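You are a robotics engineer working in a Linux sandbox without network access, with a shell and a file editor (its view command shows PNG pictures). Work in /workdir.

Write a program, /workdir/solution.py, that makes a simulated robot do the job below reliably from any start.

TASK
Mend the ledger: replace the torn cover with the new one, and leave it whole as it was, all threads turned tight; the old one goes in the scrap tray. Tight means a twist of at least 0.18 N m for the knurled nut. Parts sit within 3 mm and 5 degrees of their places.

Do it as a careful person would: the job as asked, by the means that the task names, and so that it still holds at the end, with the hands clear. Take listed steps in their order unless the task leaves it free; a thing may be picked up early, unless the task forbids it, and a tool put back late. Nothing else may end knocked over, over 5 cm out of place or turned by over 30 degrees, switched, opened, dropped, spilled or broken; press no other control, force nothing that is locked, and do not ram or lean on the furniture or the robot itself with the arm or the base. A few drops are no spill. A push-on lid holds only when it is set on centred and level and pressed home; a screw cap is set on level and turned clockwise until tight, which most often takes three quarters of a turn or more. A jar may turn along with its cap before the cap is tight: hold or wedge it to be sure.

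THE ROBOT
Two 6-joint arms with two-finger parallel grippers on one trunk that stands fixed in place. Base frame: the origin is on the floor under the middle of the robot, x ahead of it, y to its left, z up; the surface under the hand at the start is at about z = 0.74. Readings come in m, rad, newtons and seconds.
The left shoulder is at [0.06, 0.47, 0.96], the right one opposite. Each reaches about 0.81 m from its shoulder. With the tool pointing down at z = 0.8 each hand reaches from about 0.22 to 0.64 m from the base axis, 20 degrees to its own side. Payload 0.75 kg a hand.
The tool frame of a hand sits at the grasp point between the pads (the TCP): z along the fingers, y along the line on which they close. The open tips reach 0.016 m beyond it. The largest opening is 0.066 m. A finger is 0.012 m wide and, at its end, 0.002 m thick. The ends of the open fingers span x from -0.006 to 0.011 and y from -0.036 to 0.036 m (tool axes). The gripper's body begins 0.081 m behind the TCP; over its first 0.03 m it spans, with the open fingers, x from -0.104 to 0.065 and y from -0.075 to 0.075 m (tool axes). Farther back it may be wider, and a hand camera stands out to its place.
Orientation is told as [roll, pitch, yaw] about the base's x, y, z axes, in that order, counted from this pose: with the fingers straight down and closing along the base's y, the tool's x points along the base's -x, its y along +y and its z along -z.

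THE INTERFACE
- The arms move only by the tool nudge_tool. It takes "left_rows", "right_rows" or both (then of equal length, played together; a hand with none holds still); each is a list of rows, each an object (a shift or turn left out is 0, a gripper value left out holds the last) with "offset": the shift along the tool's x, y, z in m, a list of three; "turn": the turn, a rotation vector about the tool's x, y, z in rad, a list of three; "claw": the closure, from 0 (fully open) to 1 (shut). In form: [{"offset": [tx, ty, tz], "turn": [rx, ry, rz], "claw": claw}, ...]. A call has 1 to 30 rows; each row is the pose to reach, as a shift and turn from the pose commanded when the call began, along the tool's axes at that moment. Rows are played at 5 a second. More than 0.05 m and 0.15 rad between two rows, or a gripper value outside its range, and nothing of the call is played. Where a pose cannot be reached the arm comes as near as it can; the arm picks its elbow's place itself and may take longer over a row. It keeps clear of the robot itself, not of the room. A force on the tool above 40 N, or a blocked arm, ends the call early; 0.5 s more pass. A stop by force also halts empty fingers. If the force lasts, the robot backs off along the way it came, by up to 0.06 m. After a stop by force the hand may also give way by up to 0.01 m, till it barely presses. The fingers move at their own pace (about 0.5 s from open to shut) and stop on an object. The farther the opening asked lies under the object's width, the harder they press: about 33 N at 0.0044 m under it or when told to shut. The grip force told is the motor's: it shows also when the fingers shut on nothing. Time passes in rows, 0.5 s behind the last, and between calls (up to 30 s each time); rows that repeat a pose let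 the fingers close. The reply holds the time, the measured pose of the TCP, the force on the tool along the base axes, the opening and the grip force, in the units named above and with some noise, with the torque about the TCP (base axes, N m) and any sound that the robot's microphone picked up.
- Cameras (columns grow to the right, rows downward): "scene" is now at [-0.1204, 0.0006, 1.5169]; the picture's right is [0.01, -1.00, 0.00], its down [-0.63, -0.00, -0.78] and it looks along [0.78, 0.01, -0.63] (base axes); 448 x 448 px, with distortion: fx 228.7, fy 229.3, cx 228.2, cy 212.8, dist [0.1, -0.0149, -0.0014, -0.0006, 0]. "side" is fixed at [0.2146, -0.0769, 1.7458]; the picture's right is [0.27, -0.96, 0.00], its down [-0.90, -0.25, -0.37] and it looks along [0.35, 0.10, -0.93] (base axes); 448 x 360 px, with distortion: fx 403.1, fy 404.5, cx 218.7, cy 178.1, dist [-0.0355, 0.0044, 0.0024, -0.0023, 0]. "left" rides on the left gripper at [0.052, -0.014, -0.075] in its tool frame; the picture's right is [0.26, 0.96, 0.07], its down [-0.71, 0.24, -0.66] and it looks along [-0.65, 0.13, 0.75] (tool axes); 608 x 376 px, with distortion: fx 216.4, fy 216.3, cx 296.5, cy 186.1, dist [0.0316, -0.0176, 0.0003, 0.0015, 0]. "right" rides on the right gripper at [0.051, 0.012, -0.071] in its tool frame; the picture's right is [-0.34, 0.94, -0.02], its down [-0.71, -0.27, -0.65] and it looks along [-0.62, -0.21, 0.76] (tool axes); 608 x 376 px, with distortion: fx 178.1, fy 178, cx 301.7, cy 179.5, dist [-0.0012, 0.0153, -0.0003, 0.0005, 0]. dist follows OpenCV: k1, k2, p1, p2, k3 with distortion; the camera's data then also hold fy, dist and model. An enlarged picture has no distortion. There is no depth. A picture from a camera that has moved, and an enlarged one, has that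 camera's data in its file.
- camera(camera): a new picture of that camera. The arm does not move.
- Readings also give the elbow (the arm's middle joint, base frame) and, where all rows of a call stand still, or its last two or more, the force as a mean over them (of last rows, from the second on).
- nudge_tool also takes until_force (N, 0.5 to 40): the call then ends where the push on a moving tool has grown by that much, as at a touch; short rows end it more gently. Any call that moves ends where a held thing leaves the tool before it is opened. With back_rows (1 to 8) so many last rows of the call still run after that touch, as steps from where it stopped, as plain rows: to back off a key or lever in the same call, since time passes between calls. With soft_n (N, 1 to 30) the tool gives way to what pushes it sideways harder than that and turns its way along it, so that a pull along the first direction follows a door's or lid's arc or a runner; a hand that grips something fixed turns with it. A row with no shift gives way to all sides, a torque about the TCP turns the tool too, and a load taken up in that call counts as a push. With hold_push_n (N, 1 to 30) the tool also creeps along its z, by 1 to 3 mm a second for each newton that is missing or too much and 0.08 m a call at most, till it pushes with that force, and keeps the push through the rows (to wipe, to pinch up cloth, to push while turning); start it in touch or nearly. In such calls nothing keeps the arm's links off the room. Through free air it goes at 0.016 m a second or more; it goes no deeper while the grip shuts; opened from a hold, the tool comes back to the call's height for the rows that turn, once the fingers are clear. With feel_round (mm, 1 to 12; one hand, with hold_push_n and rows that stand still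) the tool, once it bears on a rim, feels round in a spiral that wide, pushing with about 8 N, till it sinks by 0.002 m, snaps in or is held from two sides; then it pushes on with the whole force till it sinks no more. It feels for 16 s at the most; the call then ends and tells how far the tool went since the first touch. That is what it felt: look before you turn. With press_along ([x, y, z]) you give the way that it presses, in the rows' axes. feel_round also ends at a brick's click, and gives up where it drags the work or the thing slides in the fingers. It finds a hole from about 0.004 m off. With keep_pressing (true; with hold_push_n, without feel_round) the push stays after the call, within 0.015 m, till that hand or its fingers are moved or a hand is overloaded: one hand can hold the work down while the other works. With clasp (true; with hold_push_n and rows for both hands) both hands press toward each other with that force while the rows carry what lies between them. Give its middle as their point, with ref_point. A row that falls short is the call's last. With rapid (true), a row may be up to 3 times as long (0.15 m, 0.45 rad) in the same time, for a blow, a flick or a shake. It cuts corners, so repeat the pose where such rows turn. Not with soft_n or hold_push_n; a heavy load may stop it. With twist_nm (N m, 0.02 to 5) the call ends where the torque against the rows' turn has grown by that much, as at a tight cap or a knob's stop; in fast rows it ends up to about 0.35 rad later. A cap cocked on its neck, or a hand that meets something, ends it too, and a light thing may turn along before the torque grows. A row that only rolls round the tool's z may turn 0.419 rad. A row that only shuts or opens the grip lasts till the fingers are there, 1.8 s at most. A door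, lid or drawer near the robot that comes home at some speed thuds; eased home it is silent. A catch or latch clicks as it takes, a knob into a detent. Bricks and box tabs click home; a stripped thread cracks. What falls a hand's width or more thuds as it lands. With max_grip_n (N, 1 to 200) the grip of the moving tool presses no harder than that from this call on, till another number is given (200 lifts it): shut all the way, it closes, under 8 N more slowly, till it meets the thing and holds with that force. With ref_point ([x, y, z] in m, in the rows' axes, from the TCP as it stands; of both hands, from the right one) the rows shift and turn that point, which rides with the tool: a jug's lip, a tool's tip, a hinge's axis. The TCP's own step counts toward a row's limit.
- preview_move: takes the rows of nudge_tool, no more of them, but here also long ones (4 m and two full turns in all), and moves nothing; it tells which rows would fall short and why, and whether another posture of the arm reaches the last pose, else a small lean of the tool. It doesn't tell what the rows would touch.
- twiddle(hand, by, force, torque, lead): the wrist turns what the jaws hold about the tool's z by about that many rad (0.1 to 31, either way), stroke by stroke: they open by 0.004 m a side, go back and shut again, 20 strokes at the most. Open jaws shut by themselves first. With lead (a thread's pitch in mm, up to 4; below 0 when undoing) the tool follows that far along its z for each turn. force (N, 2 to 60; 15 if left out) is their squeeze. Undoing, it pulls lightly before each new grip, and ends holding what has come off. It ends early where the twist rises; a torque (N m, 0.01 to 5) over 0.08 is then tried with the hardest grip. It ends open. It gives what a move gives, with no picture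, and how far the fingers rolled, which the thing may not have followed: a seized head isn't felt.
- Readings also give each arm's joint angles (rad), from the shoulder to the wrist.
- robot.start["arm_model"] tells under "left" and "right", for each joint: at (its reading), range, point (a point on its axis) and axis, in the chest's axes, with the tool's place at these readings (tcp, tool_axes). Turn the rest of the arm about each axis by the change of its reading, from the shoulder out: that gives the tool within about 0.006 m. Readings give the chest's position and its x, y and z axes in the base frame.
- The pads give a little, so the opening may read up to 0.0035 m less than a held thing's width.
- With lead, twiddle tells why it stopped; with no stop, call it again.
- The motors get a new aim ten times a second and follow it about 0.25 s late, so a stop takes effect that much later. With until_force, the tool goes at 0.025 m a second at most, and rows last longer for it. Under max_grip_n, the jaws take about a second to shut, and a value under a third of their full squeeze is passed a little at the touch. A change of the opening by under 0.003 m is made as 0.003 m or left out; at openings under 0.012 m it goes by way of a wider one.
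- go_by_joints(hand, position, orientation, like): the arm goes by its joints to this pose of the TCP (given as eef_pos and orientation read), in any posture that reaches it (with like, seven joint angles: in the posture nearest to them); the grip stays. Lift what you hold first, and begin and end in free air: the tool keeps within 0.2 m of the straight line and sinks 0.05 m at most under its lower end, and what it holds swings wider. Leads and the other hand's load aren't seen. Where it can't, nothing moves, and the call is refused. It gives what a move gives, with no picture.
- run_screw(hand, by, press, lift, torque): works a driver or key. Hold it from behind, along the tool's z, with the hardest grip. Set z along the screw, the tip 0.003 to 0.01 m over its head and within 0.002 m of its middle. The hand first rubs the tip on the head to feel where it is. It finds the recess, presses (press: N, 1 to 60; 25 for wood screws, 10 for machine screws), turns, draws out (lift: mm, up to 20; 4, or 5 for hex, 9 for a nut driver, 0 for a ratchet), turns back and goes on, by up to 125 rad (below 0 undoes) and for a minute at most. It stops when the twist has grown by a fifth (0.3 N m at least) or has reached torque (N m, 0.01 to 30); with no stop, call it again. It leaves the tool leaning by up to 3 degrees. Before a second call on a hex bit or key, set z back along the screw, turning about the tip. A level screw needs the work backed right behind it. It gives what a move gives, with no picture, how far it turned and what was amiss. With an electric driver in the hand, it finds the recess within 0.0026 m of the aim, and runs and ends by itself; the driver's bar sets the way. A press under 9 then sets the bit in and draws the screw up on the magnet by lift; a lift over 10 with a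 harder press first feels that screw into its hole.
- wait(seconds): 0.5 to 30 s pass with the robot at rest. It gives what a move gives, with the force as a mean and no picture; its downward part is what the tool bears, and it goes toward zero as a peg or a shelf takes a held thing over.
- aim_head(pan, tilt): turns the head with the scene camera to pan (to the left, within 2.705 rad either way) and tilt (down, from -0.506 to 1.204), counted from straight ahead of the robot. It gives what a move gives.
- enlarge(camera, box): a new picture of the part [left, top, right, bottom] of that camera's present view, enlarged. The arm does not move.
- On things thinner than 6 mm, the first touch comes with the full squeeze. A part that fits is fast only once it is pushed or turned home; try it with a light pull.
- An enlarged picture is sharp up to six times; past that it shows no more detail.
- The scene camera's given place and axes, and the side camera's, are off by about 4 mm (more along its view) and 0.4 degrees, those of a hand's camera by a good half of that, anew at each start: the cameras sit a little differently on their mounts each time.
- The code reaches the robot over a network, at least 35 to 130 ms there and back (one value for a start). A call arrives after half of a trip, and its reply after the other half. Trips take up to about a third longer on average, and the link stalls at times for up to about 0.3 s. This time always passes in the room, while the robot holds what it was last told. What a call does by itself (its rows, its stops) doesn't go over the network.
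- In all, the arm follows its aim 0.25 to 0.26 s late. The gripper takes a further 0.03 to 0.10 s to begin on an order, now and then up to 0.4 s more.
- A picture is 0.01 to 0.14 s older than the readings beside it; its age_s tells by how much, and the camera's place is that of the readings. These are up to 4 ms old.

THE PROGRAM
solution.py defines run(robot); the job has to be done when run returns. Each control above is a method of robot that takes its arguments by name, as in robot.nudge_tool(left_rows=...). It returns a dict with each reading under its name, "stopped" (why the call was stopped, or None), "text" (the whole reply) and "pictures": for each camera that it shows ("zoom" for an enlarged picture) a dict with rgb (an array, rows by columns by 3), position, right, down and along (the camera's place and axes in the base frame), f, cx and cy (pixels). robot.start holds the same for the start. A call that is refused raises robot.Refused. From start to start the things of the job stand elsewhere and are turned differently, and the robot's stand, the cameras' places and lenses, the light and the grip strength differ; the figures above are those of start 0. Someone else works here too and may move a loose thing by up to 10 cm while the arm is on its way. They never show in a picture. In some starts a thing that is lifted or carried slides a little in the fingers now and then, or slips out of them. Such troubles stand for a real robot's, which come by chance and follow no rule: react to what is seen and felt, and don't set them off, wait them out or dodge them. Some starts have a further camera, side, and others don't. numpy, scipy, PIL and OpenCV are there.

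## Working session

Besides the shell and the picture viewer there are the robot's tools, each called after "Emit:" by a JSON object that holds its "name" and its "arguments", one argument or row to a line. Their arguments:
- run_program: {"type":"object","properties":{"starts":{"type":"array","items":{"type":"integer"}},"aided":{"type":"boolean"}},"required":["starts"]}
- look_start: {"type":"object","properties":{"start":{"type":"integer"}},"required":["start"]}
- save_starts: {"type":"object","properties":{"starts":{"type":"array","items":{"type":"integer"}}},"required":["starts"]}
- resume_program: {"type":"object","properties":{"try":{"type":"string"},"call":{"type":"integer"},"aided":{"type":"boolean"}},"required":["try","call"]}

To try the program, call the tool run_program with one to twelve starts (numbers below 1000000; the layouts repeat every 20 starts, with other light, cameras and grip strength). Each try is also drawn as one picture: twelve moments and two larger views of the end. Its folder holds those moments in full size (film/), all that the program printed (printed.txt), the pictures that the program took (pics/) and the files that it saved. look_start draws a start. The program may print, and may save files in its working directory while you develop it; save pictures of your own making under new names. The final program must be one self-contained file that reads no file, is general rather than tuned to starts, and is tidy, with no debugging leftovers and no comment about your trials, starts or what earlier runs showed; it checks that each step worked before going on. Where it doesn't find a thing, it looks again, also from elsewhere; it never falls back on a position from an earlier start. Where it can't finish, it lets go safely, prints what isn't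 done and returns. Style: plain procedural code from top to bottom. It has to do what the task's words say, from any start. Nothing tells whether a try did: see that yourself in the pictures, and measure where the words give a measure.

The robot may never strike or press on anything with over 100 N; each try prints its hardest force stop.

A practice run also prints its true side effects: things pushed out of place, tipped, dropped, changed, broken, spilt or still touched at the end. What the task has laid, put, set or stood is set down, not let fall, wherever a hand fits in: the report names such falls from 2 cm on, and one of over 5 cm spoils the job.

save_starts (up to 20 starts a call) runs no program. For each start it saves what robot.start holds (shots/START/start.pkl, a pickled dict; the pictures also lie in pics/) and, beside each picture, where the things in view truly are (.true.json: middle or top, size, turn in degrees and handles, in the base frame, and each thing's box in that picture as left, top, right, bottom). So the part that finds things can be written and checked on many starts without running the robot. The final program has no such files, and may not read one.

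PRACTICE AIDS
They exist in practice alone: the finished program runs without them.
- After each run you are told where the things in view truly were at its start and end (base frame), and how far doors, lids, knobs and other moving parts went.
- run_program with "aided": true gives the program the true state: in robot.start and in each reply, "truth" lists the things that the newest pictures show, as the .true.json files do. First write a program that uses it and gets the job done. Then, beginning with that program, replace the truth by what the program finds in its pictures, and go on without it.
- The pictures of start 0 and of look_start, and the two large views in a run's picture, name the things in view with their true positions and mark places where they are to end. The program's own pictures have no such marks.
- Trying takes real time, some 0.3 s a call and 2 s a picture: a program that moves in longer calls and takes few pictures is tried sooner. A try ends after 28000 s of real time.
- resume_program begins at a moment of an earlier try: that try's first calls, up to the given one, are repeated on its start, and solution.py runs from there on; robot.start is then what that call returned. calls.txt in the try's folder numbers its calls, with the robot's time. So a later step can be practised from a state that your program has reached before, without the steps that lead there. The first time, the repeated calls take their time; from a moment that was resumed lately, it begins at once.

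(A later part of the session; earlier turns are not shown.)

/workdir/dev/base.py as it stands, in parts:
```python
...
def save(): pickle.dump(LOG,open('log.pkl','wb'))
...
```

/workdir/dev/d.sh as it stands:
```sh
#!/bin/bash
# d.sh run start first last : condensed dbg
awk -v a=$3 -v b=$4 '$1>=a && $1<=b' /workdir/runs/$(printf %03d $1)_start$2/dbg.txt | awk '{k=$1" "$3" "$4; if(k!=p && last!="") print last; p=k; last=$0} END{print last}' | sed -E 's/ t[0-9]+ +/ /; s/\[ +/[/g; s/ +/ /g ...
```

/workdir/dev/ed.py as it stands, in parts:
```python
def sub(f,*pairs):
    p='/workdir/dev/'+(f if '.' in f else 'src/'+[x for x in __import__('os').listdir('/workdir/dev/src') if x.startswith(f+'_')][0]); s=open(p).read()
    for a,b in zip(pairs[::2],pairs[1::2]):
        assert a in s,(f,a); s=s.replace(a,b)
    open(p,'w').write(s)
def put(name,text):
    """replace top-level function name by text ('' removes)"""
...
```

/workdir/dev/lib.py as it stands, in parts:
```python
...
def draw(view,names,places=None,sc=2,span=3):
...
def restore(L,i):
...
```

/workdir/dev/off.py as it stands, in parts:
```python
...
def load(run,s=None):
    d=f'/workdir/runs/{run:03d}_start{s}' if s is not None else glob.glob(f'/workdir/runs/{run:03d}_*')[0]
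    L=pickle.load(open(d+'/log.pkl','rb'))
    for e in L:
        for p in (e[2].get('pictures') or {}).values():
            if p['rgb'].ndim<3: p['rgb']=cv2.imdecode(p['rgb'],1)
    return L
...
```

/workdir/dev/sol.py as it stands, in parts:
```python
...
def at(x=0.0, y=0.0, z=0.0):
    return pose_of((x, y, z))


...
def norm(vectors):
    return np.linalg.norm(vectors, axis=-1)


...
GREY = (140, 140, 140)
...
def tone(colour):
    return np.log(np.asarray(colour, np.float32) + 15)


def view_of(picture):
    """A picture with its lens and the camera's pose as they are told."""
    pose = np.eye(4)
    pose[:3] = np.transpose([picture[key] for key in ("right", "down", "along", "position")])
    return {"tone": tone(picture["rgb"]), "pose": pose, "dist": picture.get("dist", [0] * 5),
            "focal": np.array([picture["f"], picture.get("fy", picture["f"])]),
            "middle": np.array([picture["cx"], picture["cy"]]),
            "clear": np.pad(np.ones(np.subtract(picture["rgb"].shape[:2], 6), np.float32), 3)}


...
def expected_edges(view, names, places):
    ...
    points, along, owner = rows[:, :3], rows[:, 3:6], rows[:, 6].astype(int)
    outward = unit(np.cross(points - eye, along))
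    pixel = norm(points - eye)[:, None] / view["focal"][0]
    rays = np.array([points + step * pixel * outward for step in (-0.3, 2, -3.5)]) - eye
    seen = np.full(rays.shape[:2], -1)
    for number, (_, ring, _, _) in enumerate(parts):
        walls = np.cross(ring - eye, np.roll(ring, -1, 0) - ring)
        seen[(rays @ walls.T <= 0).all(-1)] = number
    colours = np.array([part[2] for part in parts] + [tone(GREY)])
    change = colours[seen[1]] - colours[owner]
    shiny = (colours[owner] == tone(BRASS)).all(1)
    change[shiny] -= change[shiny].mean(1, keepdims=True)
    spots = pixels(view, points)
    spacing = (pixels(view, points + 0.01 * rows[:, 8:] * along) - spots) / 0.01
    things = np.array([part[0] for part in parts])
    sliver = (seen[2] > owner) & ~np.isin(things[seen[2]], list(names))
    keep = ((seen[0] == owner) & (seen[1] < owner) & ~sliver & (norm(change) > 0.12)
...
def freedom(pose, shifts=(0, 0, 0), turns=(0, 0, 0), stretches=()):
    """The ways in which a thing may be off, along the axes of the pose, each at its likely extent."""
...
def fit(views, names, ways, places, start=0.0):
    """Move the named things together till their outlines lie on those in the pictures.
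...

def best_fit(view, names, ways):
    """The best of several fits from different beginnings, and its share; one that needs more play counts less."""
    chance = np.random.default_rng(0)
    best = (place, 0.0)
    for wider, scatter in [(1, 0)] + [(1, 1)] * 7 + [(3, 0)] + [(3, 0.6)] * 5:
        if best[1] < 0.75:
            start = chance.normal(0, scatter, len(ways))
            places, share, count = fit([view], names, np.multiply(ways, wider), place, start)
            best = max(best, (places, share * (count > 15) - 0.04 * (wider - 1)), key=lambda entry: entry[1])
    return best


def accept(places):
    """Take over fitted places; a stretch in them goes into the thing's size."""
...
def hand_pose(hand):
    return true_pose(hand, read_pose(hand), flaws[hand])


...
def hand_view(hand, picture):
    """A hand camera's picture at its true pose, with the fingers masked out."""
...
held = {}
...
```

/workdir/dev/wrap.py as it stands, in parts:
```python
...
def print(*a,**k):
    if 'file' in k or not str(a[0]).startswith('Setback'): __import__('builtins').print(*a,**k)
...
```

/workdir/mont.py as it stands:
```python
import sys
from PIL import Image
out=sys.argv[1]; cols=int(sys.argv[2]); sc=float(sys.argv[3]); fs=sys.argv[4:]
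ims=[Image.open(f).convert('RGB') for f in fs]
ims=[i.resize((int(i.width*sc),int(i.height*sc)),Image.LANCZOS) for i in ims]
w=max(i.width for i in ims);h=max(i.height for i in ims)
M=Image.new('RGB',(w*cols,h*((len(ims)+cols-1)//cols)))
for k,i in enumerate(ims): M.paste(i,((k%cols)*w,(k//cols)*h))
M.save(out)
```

```bash
cd /workdir/dev && ./d.sh 46 64 380 530; python v.py 46 64 140 530 XXX
```

```text
381 fit torn 0.90 99 d [0.3 0.4 -0.5] [0.1 -0.5 -0. ] -> [432. 366.7 817.3] -151.2 0.9
386 STEP scrap_torn_cover
394 fit tray 0.94 125 d [0. -0. 0.] [0. 0. 0.] -> [436.6 430.2 735.9] 28.4 0.0
395 fit torn 0.79 123 d [0.1 -0. 0.1] [0.1 -0. -0. ] -> [411.5 477.5 738.2] -151.5 0.5
395 STEP fit_new_cover
402 fit new 0.83 213 d [0. -0. -0.] [-0. -0. 0.] -> [459.3 -363.8 737.3] 9.6 0.2
403 fit ledger+ 0.77 120 d [0.1 -0. -0. ] [-0. -0. 0.] -> [402.5 -155.3 736.6] -3.0 0.4
408 fit post0 0.75 7 d [0.4 0.9 -0.1] [0. 0. -0.] -> [341.6 -151.2 782.6] -3.0 0.0
413 fit post1 0.73 7 d [-0.2 -0.1 -0.1] [0. 0. -0.] -> [463.8 -157.6 782.6] -3.0 0.0
418 fit new 0.58 99 d [-1. 2.2 -0.3] [-0.1 0.1 -0.3] -> [458.6 -362.1 735.9] 9.3 0.1
423 fit new 0.98 99 d [0.6 0.3 -0. ] [0.6 -0.4 0.2] -> [365.1 -114.2 810.6] -2.7 0.6
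425 fit post0 1.00 6 d [0.1 -1.2 0. ] [0. 0. 0.] -> [341.6 -152.4 782.8] 0.0 0.0
436 STEP put_nut_on nut0
444 fit ledger+ 0.98 286 d [-0. 0. 0.] [-0. 0. -0.] -> [400.6 -155.1 739.1] -3.1 0.4
445 fit tray 0.92 126 d [-0. 0. 0.] [0. 0. 0.] -> [436.6 430.1 735.9] 28.4 0.0
450 fit nut0 0.00 12 d [0. 0. 0.] [0. 0. 0.] -> [612.9 -388.3 736.2] 0.0 0.0
450 TROUBLE the first nut isn't where it should be attempt>put_nut_on>set_nut_on>pick_nut>reach_nut>see_brass
453 STEP put_nut_on nut0
461 fit ledger+ 0.99 284 d [-0.1 0. 0.1] [-0. 0. -0.] -> [401.2 -155.2 738.3] -3.1 0.3
462 fit tray 0.93 126 d [-0. -0. 0.] [0. 0. -0.] -> [436.6 430.1 735.9] 28.3 0.0
462 STEP recover_nut nut0
475 POSE nut0 [0.6758 -0.3507 0.7432] 0 0.68 true [0.673 -0.35 0.751] 0
476 TROUBLE the work lies beyond the right hand's reach attempt>put_nut_on>set_nut_on>pick_nut>reach_nut>move_over
479 STEP put_nut_on nut0
486 fit ledger+ 0.99 284 d [-0.1 0. 0.1] [-0. 0. -0.] -> [401.2 -155.2 738.3] -3.1 0.3
487 fit tray 0.93 126 d [-0. -0. 0.] [0. 0. -0.] -> [436.6 430.1 735.9] 28.4 0.0
487 STEP recover_nut nut0
501 POSE nut0 [0.6754 -0.3505 0.7435] 0 0.68 true [0.673 -0.35 0.751] 0
502 TROUBLE the work lies beyond the right hand's reach attempt>put_nut_on>set_nut_on>pick_nut>reach_nut>move_over
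505 STEP put_nut_on nut0
512 fit ledger+ 0.99 284 d [-0. 0. 0.1] [-0. 0. -0.] -> [400.7 -155.1 738.9] -3.1 0.4
513 fit tray 0.92 126 d [-0. -0. 0.] [0. 0. -0.] -> [436.6 430. 735.9] 28.3 0.0
513 STEP recover_nut nut0
528 POSE nut0 [0.6757 -0.3505 0.7432] 0 0.68 true [0.673 -0.35 0.751] 0
529 TROUBLE the work lies beyond the right hand's reach attempt>put_nut_on>set_nut_on>pick_nut>reach_nut>move_over
    140 TRUE back [400 -90 771 -94   0] new  [ 447 -303  751  -82    0] knur [ 335 -147  799    0    0] knur [ 457 -156  799    0    0] torn [400 -89 782 -94   0] scra [434 426 748 -62   0]
    181 TRUE knur [ 334 -148  802    0    0]
    191 TRUE knur [ 334 -149  804    0    4]
    206 TRUE knur [ 337 -149  804    0    2] knur [ 459 -155  799    0    0]
    209 TRUE knur [ 336 -151  809    0    2]
    211 TRUE knur [ 337 -149  837    0    2]
    212 TRUE knur [ 337 -149  837    0    6] knur [ 459 -155  799    0    0]
    213 TRUE knur [ 603 -385  773    0    4]
    214 TRUE knur [ 604 -385  760    0    4]
    215 TRUE knur [ 604 -383  752    0    4] knur [ 459 -155  799    0    0]
    218 TRUE knur [ 604 -384  751    0    0]
    268 TRUE knur [ 460 -155  802    0    0]
    283 TRUE torn [402 -92 782 -93   0]
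    288 TRUE back [403 -92 771 -93   0]
    293 TRUE knur [ 461 -158  804    0    2]
    296 TRUE knur [ 461 -158  809    0    2]
    297 TRUE knur [ 604 -384  751    0    0]
    298 TRUE knur [ 461 -158  834    0    2]
    300 TRUE knur [ 529 -394  772    0    3]
    301 TRUE knur [ 529 -394  758    0    2]
    302 TRUE knur [ 604 -384  751    0    0] knur [ 528 -393  751    0    2]
    303 TRUE knur [ 531 -393  751    0    1]
    305 TRUE new  [ 446 -300  751  -80    0]
    333 TRUE torn [402 -94 817 -93   1]
    336 TRUE torn [402 -95 830 -93   1]
    339 TRUE torn [404 -42 798 -93   1]
    340 TRUE torn [403 -42 785 -93   1]
    341 TRUE torn [404 -41 782 -93   0]
    354 TRUE torn [404 -42 818 -93   1]
    357 TRUE torn [403 -43 829 -93   1]
    360 TRUE torn [414  -3 835   0   1]
    377 TRUE torn [460 309 833 119   1]
    382 TRUE torn [433 419 796 119   1]
    383 TRUE torn [435 417 758 119   1]
    386 TRUE torn [438 418 756 119   0]
    421 TRUE new  [366 -53 824 -92   0]
    426 TRUE new  [403 -96 810 -93   1]
    427 TRUE new  [404 -93 810 -93   0]
    431 TRUE new  [402 -94 800 -93   1]
    432 TRUE new  [402 -93 791 -93   1]
    433 TRUE new  [402 -94 783 -93   1]
    448 TRUE knur [ 610 -381  751    0    0]
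    449 TRUE knur [ 673 -350  751    0    0]
```

```bash
cd /workdir/dev && ./d.sh 46 66 355 440; python v.py 46 66 355 440 XXX; ls /workdir/runs/046_start66/fits | sed -n '/03[6-9]/p;/04[01]/p' | tr '\n' ' '
```

```text
355 fit torn 0.73 99 d [-0.5 0. 0.2] [-0.2 0.2 0. ] -> [411.6 -80.5 817.8] 0.1 1.1
358 fit torn 0.68 99 d [0.1 -0.4 2.4] [-0.9 -1.4 -0.3] -> [479.5 -0.6 826.2] 89.7 1.4
363 fit torn 0.57 99 d [0.1 1.1 1. ] [0.2 0.8 -0. ] -> [478.5 -0.7 827.1] 89.7 0.7
374 fit torn 0.42 99 d [1.7 0.9 -1.2] [0.2 0.7 0.2] -> [477.5 0.7 826. ] 89.8 0.7
374 TROUBLE the torn cover has shifted in the fingers attempt>scrap_torn_cover>lay_in_tray>see_cover_held
376 STEP scrap_torn_cover
382 fit tray 0.86 185 d [0. 0. 0.] [0. 0. 0.] -> [567.2 312.2 734.6] -9.8 0.0
384 fit torn 0.40 99 d [-8.1 0.9 -0.9] [0.1 -0.6 0.7] -> [477.5 -8.2 825.5] 90.1 1.3
384 TROUBLE the torn cover has shifted in the fingers attempt>scrap_torn_cover>lay_in_tray>see_cover_held
386 STEP scrap_torn_cover
392 fit tray 0.84 185 d [-0. 0. 0.] [0. 0. 0.] -> [567.1 312.3 734.6] -9.8 0.0
394 fit torn 0.42 99 d [1.8 0.9 -1.3] [0.2 0.6 0.3] -> [477.7 1.7 825.2] 89.7 0.6
394 TROUBLE the torn cover has shifted in the fingers attempt>scrap_torn_cover>lay_in_tray>see_cover_held
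396 STEP scrap_torn_cover
402 fit tray 0.84 185 d [-0. -0. 0.] [0. 0. 0.] -> [567.1 312.2 734.6] -9.8 0.0
404 fit torn 0.43 99 d [-8.1 1. -1.1] [0.2 -0.7 0.7] -> [477.5 -8.3 825.3] 90.2 1.4
404 TROUBLE the torn cover has shifted in the fingers attempt>scrap_torn_cover>lay_in_tray>see_cover_held
406 STEP scrap_torn_cover
412 fit tray 0.83 185 d [-0. -0. 0.] [0. 0. 0.] -> [567.2 312.3 734.6] -9.8 0.0
414 fit torn 0.48 99 d [-0.6 0.5 -2. ] [0.1 0.3 0.4] -> [478. -0.7 824.5] 89.9 0.8
417 fit tray 0.74 99 d [3.1 9.1 0.2] [0. 0. 0.1] -> [571.7 320.7 734.8] -9.7 0.1
419 fit torn 0.60 99 d [2.4 0.3 0.3] [0.2 0.1 -0.1] -> [523.3 266.8 814.5] 169.9 0.6
424 STEP scrap_torn_cover
432 fit tray 0.94 185 d [-0. -0. 0.] [0. 0. -0.] -> [567.1 312.1 734.8] -9.8 0.0
433 fit torn 0.83 199 d [0. 0. 0.] [0. -0. 0.] -> [579.2 368.3 748.6] 170.6 0.5
433 STEP fit_new_cover
440 fit new 0.88 217 d [0. -0. -0.] [0. -0. -0.] -> [439.8 -371.8 738.2] 7.0 0.0
    355 TRUE back [413 -60 776 -89   0] new  [ 432 -303  756  -83    0] knur [ 518 -424  755    0    0] knur [ 593 -422  755    0    0] torn [410 -10 835 -90   1] scra [ 567  321  751 -100    0]
    356 TRUE torn [414   6 841   0   1]
    415 TRUE torn [509 209 827  80   1]
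    420 TRUE torn [564 321 792  81   1]
    421 TRUE torn [566 319 759  81   0]
    422 TRUE torn [572 317 759  81   0]
0041_ledger.jpg 0363_torn.jpg 0374_torn.jpg 0382_tray.jpg 0384_torn.jpg 0392_tray.jpg 0394_torn.jpg 0402_tray.jpg 0404_torn.jpg 0412_tray.jpg 0414_torn.jpg 0417_tray.jpg 0419_torn.jpg 
```

```bash
cd /workdir && python mont.py pics/a.png 2 1.0 runs/046_start66/fits/0363_torn.jpg runs/046_start66/fits/0374_torn.jpg runs/046_start66/fits/0404_torn.jpg runs/046_start66/fits/0419_torn.jpg
```

```text
(no output)
```

View /workdir/pics/a.png

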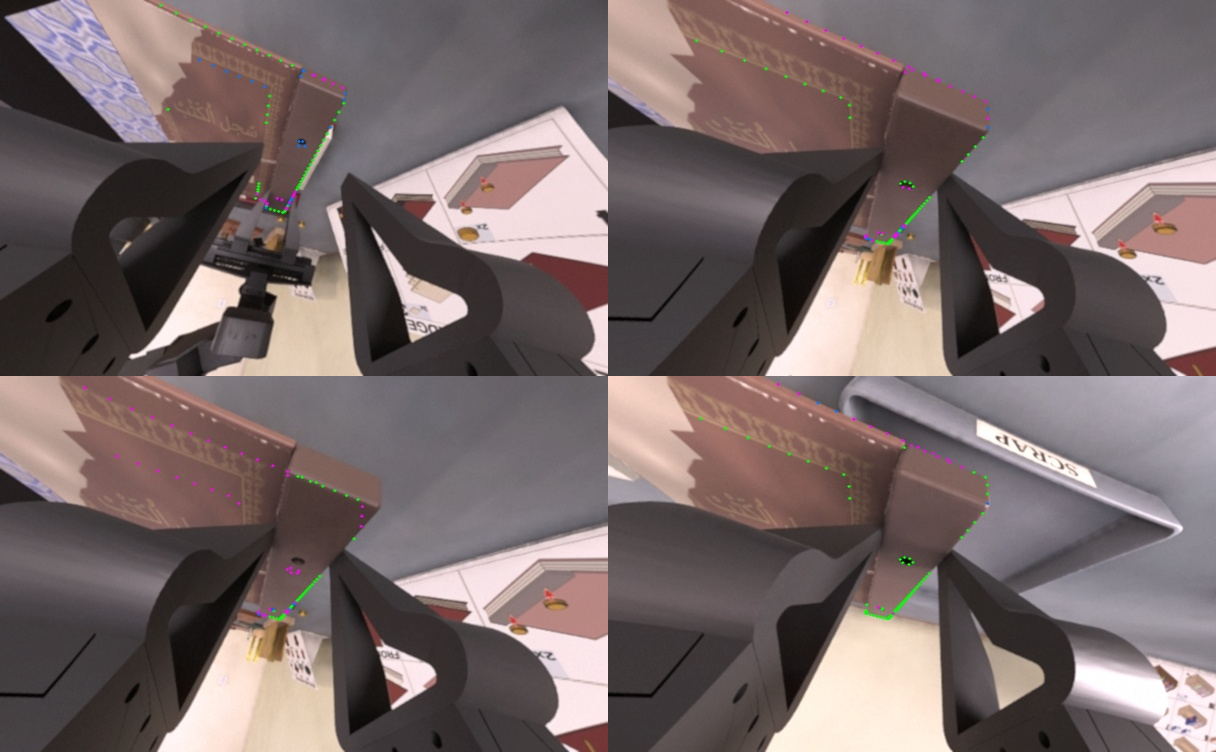

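```bash
cd /workdir/dev && cp -r src src_bak46 && cat ed.py && cat lib.py | head -60 && for f in t19 t20 t21 t22; do echo "## $f"; head -c 700 $f.py; echo; done; grep -l best_fit t*.py v*.py
```

```text
def sub(f,*pairs):
    p='/workdir/dev/'+(f if '.' in f else 'src/'+[x for x in __import__('os').listdir('/workdir/dev/src') if x.startswith(f+'_')][0]); s=open(p).read()
    for a,b in zip(pairs[::2],pairs[1::2]):
        assert a in s,(f,a); s=s.replace(a,b)
    open(p,'w').write(s)
def put(name,text):
    """replace top-level function name by text ('' removes)"""
    import glob,re
    for p in glob.glob('/workdir/dev/src/*.py'):
        s=open(p).read(); m=re.search(r'^def '+name+r'\(.*?(?=^\S|\Z)',s,re.S|re.M)
        if m:
            s=s[:m.start()]+(text.strip('\n')+'\n\n\n' if text else '')+s[m.end():]
            open(p,'w').write(s.rstrip()+'\n'); return
    raise KeyError(name)
import glob,pickle,time,sys
src=''.join(open(f).read() for f in sorted(glob.glob('/workdir/dev/src/*.py')))
open('/workdir/dev/sol.py','w').write(src)
sys.dont_write_bytecode=True
import sol
from sol import *
from off import load,pics,mont,Image
np.set_printoptions(precision=4,suppress=True,linewidth=200)
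def true_places(T,sizes=True):
    g=lambda n:[t for t in T if t['name']==n]
    out={}
    s=(g('torn cover')+g('new cover'))[0]['size'][1]/0.225
    if sizes:
        for n in size: size[n]=np.ones(3)*s
    for n,k in(('torn cover','torn'),('new cover','new')):
        for t in g(n): out[k]=at(*t['centre'])@about(z=np.radians(t['yaw']+90))@at(0,-0.064*s,-0.008*s)
    for t in g('back board'): out['ledger']=at(*t['centre'])@about(z=np.radians(t['yaw']+90))@at(0,-0.064*s,-t['size'][2]/2)
    for i,t in enumerate(sorted(g('knurled nut'),key=lambda t:t['centre'][0])): out[f'nut{i}']=at(*t['centre'])@at(z=-0.0075*s)
    for t in g('scrap tray'):
        if 'top' in t:
            out['tray']=at(*t['top'])@at(z=-0.004)@about(z=np.radians(t['yaw']+90))
            if sizes: size['tray']=np.array([t['size'][1]/0.274,t['size'][0]/0.218,1])
    return out
def draw(view,names,places=None,sc=2,span=3):
    places=place if places is None else places
    im=np.clip(np.exp(view['tone'])-15,0,255); im[view['clear']<.5]+=(0,0,50); im=cv2.resize(np.clip(im,0,255).astype(np.uint8),None,fx=sc,fy=sc,interpolation=cv2.INTER_CUBIC)
    e=expected_edges(view,names,places)
    if len(e['point']):
        g,f=match_edges(view,e,span)
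        for p,gg,ff in zip(pixels(view,e['point']),g,f):
            cv2.circle(im,tuple((((p+.5)*sc-.5)*16).astype(int)),18,(0,255,0) if ff and abs(gg)<1 else (0,120,255) if ff else (255,0,255),-1,cv2.LINE_AA,4)
    return im
def hv(L,i,hand):
    for e in L[:i]:
        readings.update({k:v for k,v in e[2].items() if k.startswith(('left_','right_'))})
    return hand_view(hand,list(L[i][2]['pictures'].values())[0])
def rgb(view):
    im=np.clip(np.exp(view['tone'])-15,0,255); im[view['clear']<.5]+=(0,0,60); return im
def restore(L,i):
    for e in L[:i+1]:
        readings.update({k:v for k,v in e[2].items() if k.startswith(('left_','right_'))})
    st=L[i][3] or L[i-1][3]
    for k,v in st.items():
        g=getattr(sol,k)
        if isinstance(g,list): g[:]=v
        else:
            if k!='table': g.clear()
            g.update(v)
def wire(view,names,places=None,sc=1):
    places=place if places is None else places
    im=cv2.resize(np.clip(rgb(view),0,255).astype(np.uint8),None,fx=sc,fy=sc,interpolation=cv2.INTER_CUBIC)
    for n,ring,_,_ in outlines({n:places[n] for n in names},view['pose'][:3,3]):
        cv2.polylines(im,[(((pixels(view,ring)+.5)*sc-.5)*16).astype(np.int32)],True,(0,255,255),1,cv2.LINE_AA,4)
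    return im
class Replay:
    def __init__(s,L,i): s.L=L; s.i=i
    def __getattr__(s,n):
        def f(**k):
            s.i+=1; assert s.L[s.i-1][0]==n; return s.L[s.i-1][2]
        return f
## t19
from lib import *
import collections,re
C=collections.Counter()
for d in sorted(glob.glob('/workdir/runs/04[23]_*')+glob.glob('/workdir/runs/034_*')):
    r,s=int(d.split('/')[-1][:3]),int(d.split('start')[1]); L=load(r,s); mx=(0,)
    for i,(n,kw,rep,_) in enumerate(L):
        for l in rep.get('text','').splitlines():
            if re.search('sound|heard|thud|crack|click',l): print(r,s,i,l[:80],rep['who'][-40:])
        for h in('left','right'):
            if h+'_ft_force' in rep: mx=max(mx,(round(norm(np.array(rep[h+'_ft_force']))),i,rep.get('who','')[-50:]))
    print(r,s,mx)

## t20
from lib import *
for d in sorted(glob.glob('/workdir/runs/04[234]_*')+glob.glob('/workdir/runs/03[14]_*')):
    r,s=int(d.split('/')[-1][:3]),int(d.split('start')[1]); L=pickle.load(open(d+'/log.pkl','rb'))
    i=min(i for i,e in enumerate(L) if e[0]=='camera' and 'lay_in_tray>look' in e[2].get('who',''))
    restore(L,i-1); P=place['tray']; C=place['torn']; restore(L,i); D=(place['tray']-P)[:3,3]@C[:3,:3]
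    print(s,(D[:2]*1e3).round().astype(int),round(np.degrees(turn_of(inv(P)@place['tray'])[2]),1),int(np.sign(held['left'][1][0,0])),end=' | ')

## t21
from lib import *
# replay all loose-cover searches on the first close view that shows the cover
import re
class Rep:
    def __init__(s,P): s.P=P
    def enlarge(s,camera,box):
        return min(s.P,key=lambda e:abs(np.subtract(e[1]['box'],box)).sum())[2]
for r,s in [(44,52),(44,51),(44,59),(43,51),(40,36),(40,30),(44,55),(44,57),(44,58),(44,60)][int(sys.argv[1])::2]:
    L=load(r,s); n=0
    for i,e in enumerate(L):
        w=e[2].get('who','')
        if 'find_cover' in w and 'find_cover' not in L[i-1][2].get('who','') and n<5:
            j=max(k for k in range(i) if L[k][0]=='camera' and 'survey' in L[k][2]['who']); restore(L,j-1); survey(Replay(L,j)); restore(L,i-1); n+=1
            
## t22
from lib import *
ims=[]
for r,s,i in [(44,57,364),(44,52,301),(40,36,490)]:
    L=load(r,s); j=max(k for k in range(i) if L[k][0]=='camera' and 'survey' in L[k][2]['who']); restore(L,j-1); survey(Replay(L,j)); restore(L,i-1)
    class R:
        def enlarge(s,**k): return L[i][2]
    v=search(R(),{'torn':at(z=.02)},rise=.02,lean=.08,topmost=True)
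    ims.append(draw(v,['torn'],{n:place[n] for n in('torn','tray')},sc=2)[150:750,180:720])
    P=place['torn']; d=unit(v['pose'][:3,3]-carry(P,COVER_MIDDLE))
    print(s,[round(fit([v],['torn'],freedom(P,(.002,.002,0),(.01,.01,.01)),{'tray':place['tray'],'torn':at(*(k*d))@P})[1],2) for k in np.arange(-.03,.031,.01)])
Image.fromarray(np.hstack(ims)
t14.py
```

```bash
cd /workdir/dev && cat > t23.py <<'E'
# replay best_fit on logged hand views; writes results to a pickle
from lib import *
out={}
for d in sorted(glob.glob('/workdir/runs/046_*')+glob.glob('/workdir/runs/044_*')):
    r,s=int(d.split('/')[-1][:3]),int(d.split('start')[1]); L=load(r,s)
    for i,e in enumerate(L):
        w=e[2].get('who','')
        if e[0]=='camera' and 'see_cover_held' in w:
            h=e[1]['camera']; restore(L,i-1); n=held[h][0]
            view=hand_view(h,e[2]['pictures'][h]); t=time.time()
            P,sh=best_fit(view,[n],freedom(hand_pose(h) @ at(z=0.01), (0.003, 0.001, 0.002), (0.02, 0.04, 0.02)))
            out[r,s,i,h,n]=(sh,P[n],time.time()-t)
pickle.dump(out,open(sys.argv[1],'wb'))
for h,n in(('left','torn'),('right','torn'),('right','new')):
    v=np.array([x[0] for k,x in out.items() if k[3:]==(h,n)]); print(h,n,len(v),np.sort(v)[:10].round(2),np.median(v).round(2))
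print('time',np.mean([x[2] for x in out.values()]))
E
python t23.py /tmp/a.pkl
python - <<'E'
from ed import *
sub('c','''    return {"tone": tone(picture["rgb"]), "pose": pose, "dist": picture.get("dist", [0] * 5),
''','''    return {"tone": tone(picture["rgb"]), "ground": tone(GREY), "pose": pose, "dist": picture.get("dist", [0] * 5),
''','''for part in parts] + [tone(GREY)])''','''for part in parts] + [view["ground"]])''')
put('best_fit','''
def best_fit(view, names, ways):
    """The best of several fits from different beginnings, on a lit and a shaded table; much play counts against one."""
    chance = np.random.default_rng(0)
    best = (place, 0.0)
    for wider, scatter in [(1, 0)] + [(1, 1)] * 5 + [(3, 0)] + [(3, 0.6)] * 3:
        for shade in (0, 0.35):
            if best[1] < 0.75:
                places, share, count = fit([{**view, "ground": view["ground"] - shade}], names,
                                           np.multiply(ways, wider), place, chance.normal(0, scatter, len(ways)))
                best = max(best, (places, share * (count > 15) - 0.04 * (wider - 1)), key=lambda entry: entry[1])
    return best
''')
E
python t23.py /tmp/b.pkl
python - <<'E'
import pickle,numpy as np
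a,b=(pickle.load(open(f'/tmp/{x}.pkl','rb')) for x in 'ab')
for k in a:
    d=np.linalg.norm((a[k][1]-b[k][1])[:3,3])*1e3
    if d>2.5: print(k,round(a[k][0],2),round(b[k][0],2),round(d,1))
E
```

```text
left torn 58 [0.4  0.42 0.42 0.43 0.48 0.51 0.53 0.57 0.58 0.6 ] 0.76
right torn 85 [0.5  0.67 0.67 0.67 0.68 0.68 0.69 0.69 0.7  0.71] 0.85
right new 21 [0.65 0.68 0.73 0.73 0.74 0.81 0.83 0.86 0.9  0.91] 0.92
time 0.4189672731771702
left torn 58 [0.41 0.46 0.47 0.48 0.49 0.49 0.51 0.53 0.6  0.6 ] 0.76
right torn 85 [0.5  0.65 0.67 0.67 0.68 0.68 0.7  0.7  0.7  0.71] 0.85
right new 21 [0.68 0.74 0.74 0.76 0.81 0.81 0.83 0.86 0.9  0.91] 0.92
time 0.5280234581086694
(46, 63, 380, 'left', 'torn') 0.62 0.71 2.7
(46, 66, 374, 'left', 'torn') 0.42 0.49 3.4
(46, 66, 384, 'left', 'torn') 0.4 0.41 7.5
(46, 66, 404, 'left', 'torn') 0.43 0.46 7.2
(46, 69, 314, 'left', 'torn') 0.57 0.48 3.2
```

```bash
cd /workdir/dev && cat > t24.py <<'E'
from lib import *
ims=[]
for s,i in((66,374),(69,314)):
    L=load(46,s); e=L[i]; h='left'; restore(L,i-1); n='torn'
    view=hand_view(h,e[2]['pictures'][h]); ways=freedom(hand_pose(h) @ at(z=0.01), (0.003, 0.001, 0.002), (0.02, 0.04, 0.02))
    for shade in(0,.35,.6):
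        v={**view,'ground':view['ground']-shade}
        R=[fit([v],[n],ways,place,np.random.normal(0,k>0,6)) for k in range(8)]
        print(s,shade,np.round([r[1] for r in R],2))
        if shade==.35: ims.append(draw(v,[n],max(R,key=lambda r:r[1])[0],sc=2)[:560,:900])
    im=e[2]['pictures'][h]['rgb']; print(im[30,330],im[60,260],im[82,330],im[110,330])
Image.fromarray(np.vstack(ims)).save('/workdir/pics/a.png')
E
python t24.py
```

```text
66 0 [0.38 0.4  0.4  0.38 0.4  0.42 0.47 0.4 ]
66 0.35 [0.23 0.23 0.23 0.21 0.23 0.23 0.23 0.21]
66 0.6 [0.37 0.38 0.1  0.38 0.28 0.27 0.32 0.38]
[122 117 121] [113  80  76] [122  96  91] [137 112 109]
69 0 [0.38 0.33 0.39 0.35 0.38 0.52 0.38 0.34]
69 0.35 [0.25 0.22 0.27 0.27 0.27 0.29 0.27 0.27]
69 0.6 [0.33 0.31 0.22 0.31 0.32 0.21 0.3  0.33]
[104 105 110] [56 58 67] [103 106 122] [77 61 57]
```

View /workdir/pics/a.png

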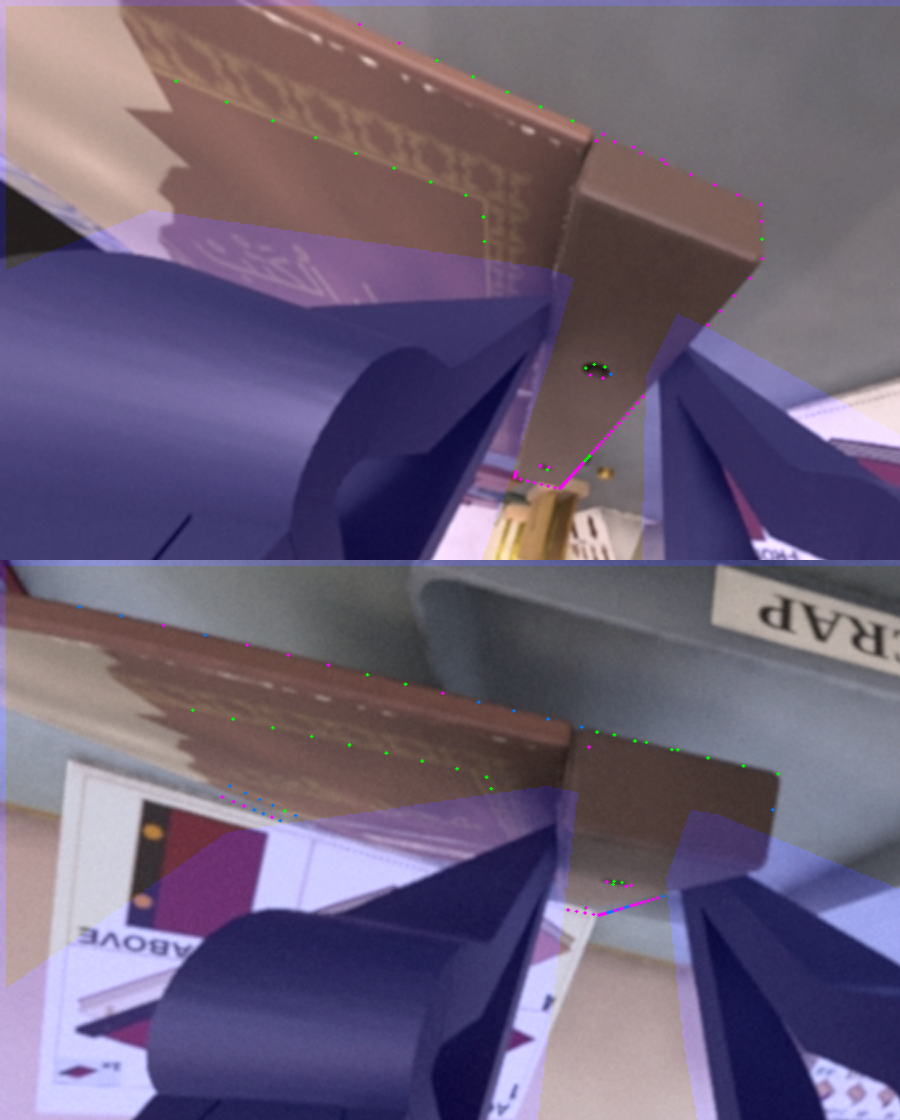

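```bash
cd /workdir/dev && cp src_bak46/c_vision.py src/ && cat vf.py && python vf.py 42 43 44 45 46
```

```text
# vf.py runs.. : fit share statistics by caller
from lib import *
import collections,re
R=collections.defaultdict(list)
for run in map(int,sys.argv[1:]):
  for d in glob.glob(f'/workdir/runs/{run:03d}_*'):
    s=int(d.split('start')[1]); L=pickle.load(open(d+'/log.pkl','rb')); best={}
    for l in open(d+'/dbg.txt'):
        m=re.match(r'(\d+) t\d+ +fit (\S+) (\S+) (\d+)',l)
        if m: k=(int(m[1]),re.sub(r'\d','',m[2])); best[k]=max(best.get(k,0),float(m[3]))
    for (i,n),v in best.items():
        w=[x for x in L[i][2]['who'].split('>') if x not in('snap','steady_view','brass_view','close_view','search','find')]
        R['>'.join(w[-2:])+' '+n].append((v,run,s,i))
for k,v in sorted(R.items()):
    v.sort(); print(k,len(v),'med',v[len(v)//2][0],*[f'{a:.2f}@{b}/{c}/{d}' for a,b,c,d in v[:4] if a<.62])
attempt>ready_left tray 32 med 0.95
attempt>ready_right ledger+ 42 med 0.8
attempt>ready_right new 38 med 0.79
fit_new_cover>find_cover new 50 med 0.84 0.31@44/59/377
fit_new_cover>find_ledger ledger+ 52 med 0.92 0.03@44/52/581
hand_over>see_cover_held torn 33 med 0.79 0.50@44/52/319
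lay_in_tray>look tray 47 med 0.64 0.00@44/55/310 0.00@44/55/324 0.00@44/55/338 0.00@44/55/352
lay_in_tray>see_cover_held torn 106 med 0.78 0.40@46/66/384 0.42@46/66/374 0.42@46/66/394 0.43@46/66/404
lay_in_tray>sees tray 12 med 0.82
lift_cover>see_cover_held new 2 med 0.73
lift_cover>see_cover_held torn 116 med 0.84
look>sees ledger+ 94 med 0.75 0.39@46/64/242 0.49@46/66/250 0.51@46/65/344 0.51@46/69/621
look>sees new 26 med 0.7 0.44@46/66/95 0.45@46/66/98 0.51@46/66/115 0.57@45/55/95
look>sees torn 26 med 0.74 0.54@46/68/381 0.56@46/62/372 0.57@46/66/363
lower_new_cover>see_brass post 31 med 1.0
lower_new_cover>see_cover_held new 31 med 0.93
make_room>take_stock new 101 med 0.81
put_nut_on>see_brass nut 56 med 0.94
reach_nut>look ledger+ 109 med 0.81 0.47@43/49/195 0.55@43/45/688 0.58@44/53/126 0.59@43/46/234
reach_nut>see_brass nut 241 med 0.91 0.00@42/42/611 0.00@43/46/428 0.00@44/51/645 0.00@46/62/491
ready_right>calibrate ledger+ 32 med 0.83
scrap_torn_cover>find_cover torn 141 med 0.71 0.23@43/50/320 0.27@43/49/276 0.27@44/57/367 0.28@43/48/328
scrap_torn_cover>find_tray tray 109 med 0.93 0.26@44/52/337 0.57@43/51/539 0.58@43/51/619 0.59@43/51/423
scrap_torn_cover>take_stock new 13 med 0.82
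see_post>see_brass post 80 med 0.82 0.46@46/62/417 0.53@46/62/413 0.61@42/42/378 0.61@43/49/344
set_nut_on>see_brass nut 60 med 0.93 0.56@44/59/507
set_nut_on>see_brass tip 120 med 0.88 0.54@46/62/731 0.56@43/49/448 0.58@43/49/438 0.61@43/49/775
take_cover>look ledger+ 26 med 0.8 0.54@44/59/100 0.61@43/46/119 0.61@44/52/95
take_cover>look new 39 med 0.82 0.55@43/50/98 0.56@44/59/393 0.60@44/55/95
take_cover>look torn 67 med 0.68 0.09@44/52/390 0.18@44/52/374 0.21@44/52/429 0.31@44/52/410
take_nut_off>take_stock new 131 med 0.81 0.32@44/54/338
take_stock>find_ledger ledger+ 550 med 0.75 0.08@44/51/912 0.10@44/59/116 0.10@44/59/846 0.10@44/60/852
take_stock>find_tray tray 352 med 0.95
unscrew>see_brass nut 74 med 1.0
wind_up>see_brass nut 915 med 0.94
```

```bash
cd /workdir && python mont.py pics/a.png 2 1.0 runs/046_start66/fits/0095_new.jpg runs/046_start66/fits/0098_new.jpg runs/046_start65/fits/0344_ledger.jpg runs/046_start64/fits/0242_ledger.jpg; dev/d.sh 46 66 88 120
```

```text
88 fit ledger+ 0.92 286 d [-0. 0. 0.1] [-0. 0. -0.] -> [456.4 -98.9 742.4] 15.7 1.9
89 fit tray 0.93 185 d [-0. -0. 0.] [0. 0. -0.] -> [567. 312.2 734.6] -9.8 0.0
90 fit new 0.76 179 d [-0. 0. 0.] [0. 0. -0.] -> [451.4 -243. 737.8] 14.7 0.0
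90 STEP slide_new_cover (0.0, 0.0)
95 fit new 0.44 99 d [-0.3 0.7 -0.3] [0. 0.1 -0.3] -> [451. -242.3 737.5] 14.4 0.1
98 fit new 0.45 99 d [-0.2 0.6 0. ] [0. 0. -0.4] -> [451. -242.5 737.8] 14.3 0.0
98 TROUBLE the new cover isn't where it was attempt>make_room>slide_new_cover>take_cover>look
101 STEP make_room
108 fit ledger+ 0.92 286 d [-0. 0. 0.1] [-0. 0. -0.] -> [456.4 -98.9 742.5] 15.7 1.8
109 fit tray 0.94 185 d [-0. -0. 0.] [0. 0. 0.] -> [567. 312.2 734.6] -9.8 0.0
110 fit new 0.75 176 d [-0. 0. 0.] [0. 0. -0.] -> [451.2 -242.9 738. ] 14.7 0.0
110 STEP slide_new_cover (0.0, 0.0)
115 fit new 0.51 99 d [-0.3 0.4 -0.1] [0. 0.1 -0.5] -> [450.9 -242.6 737.8] 14.3 0.1
```

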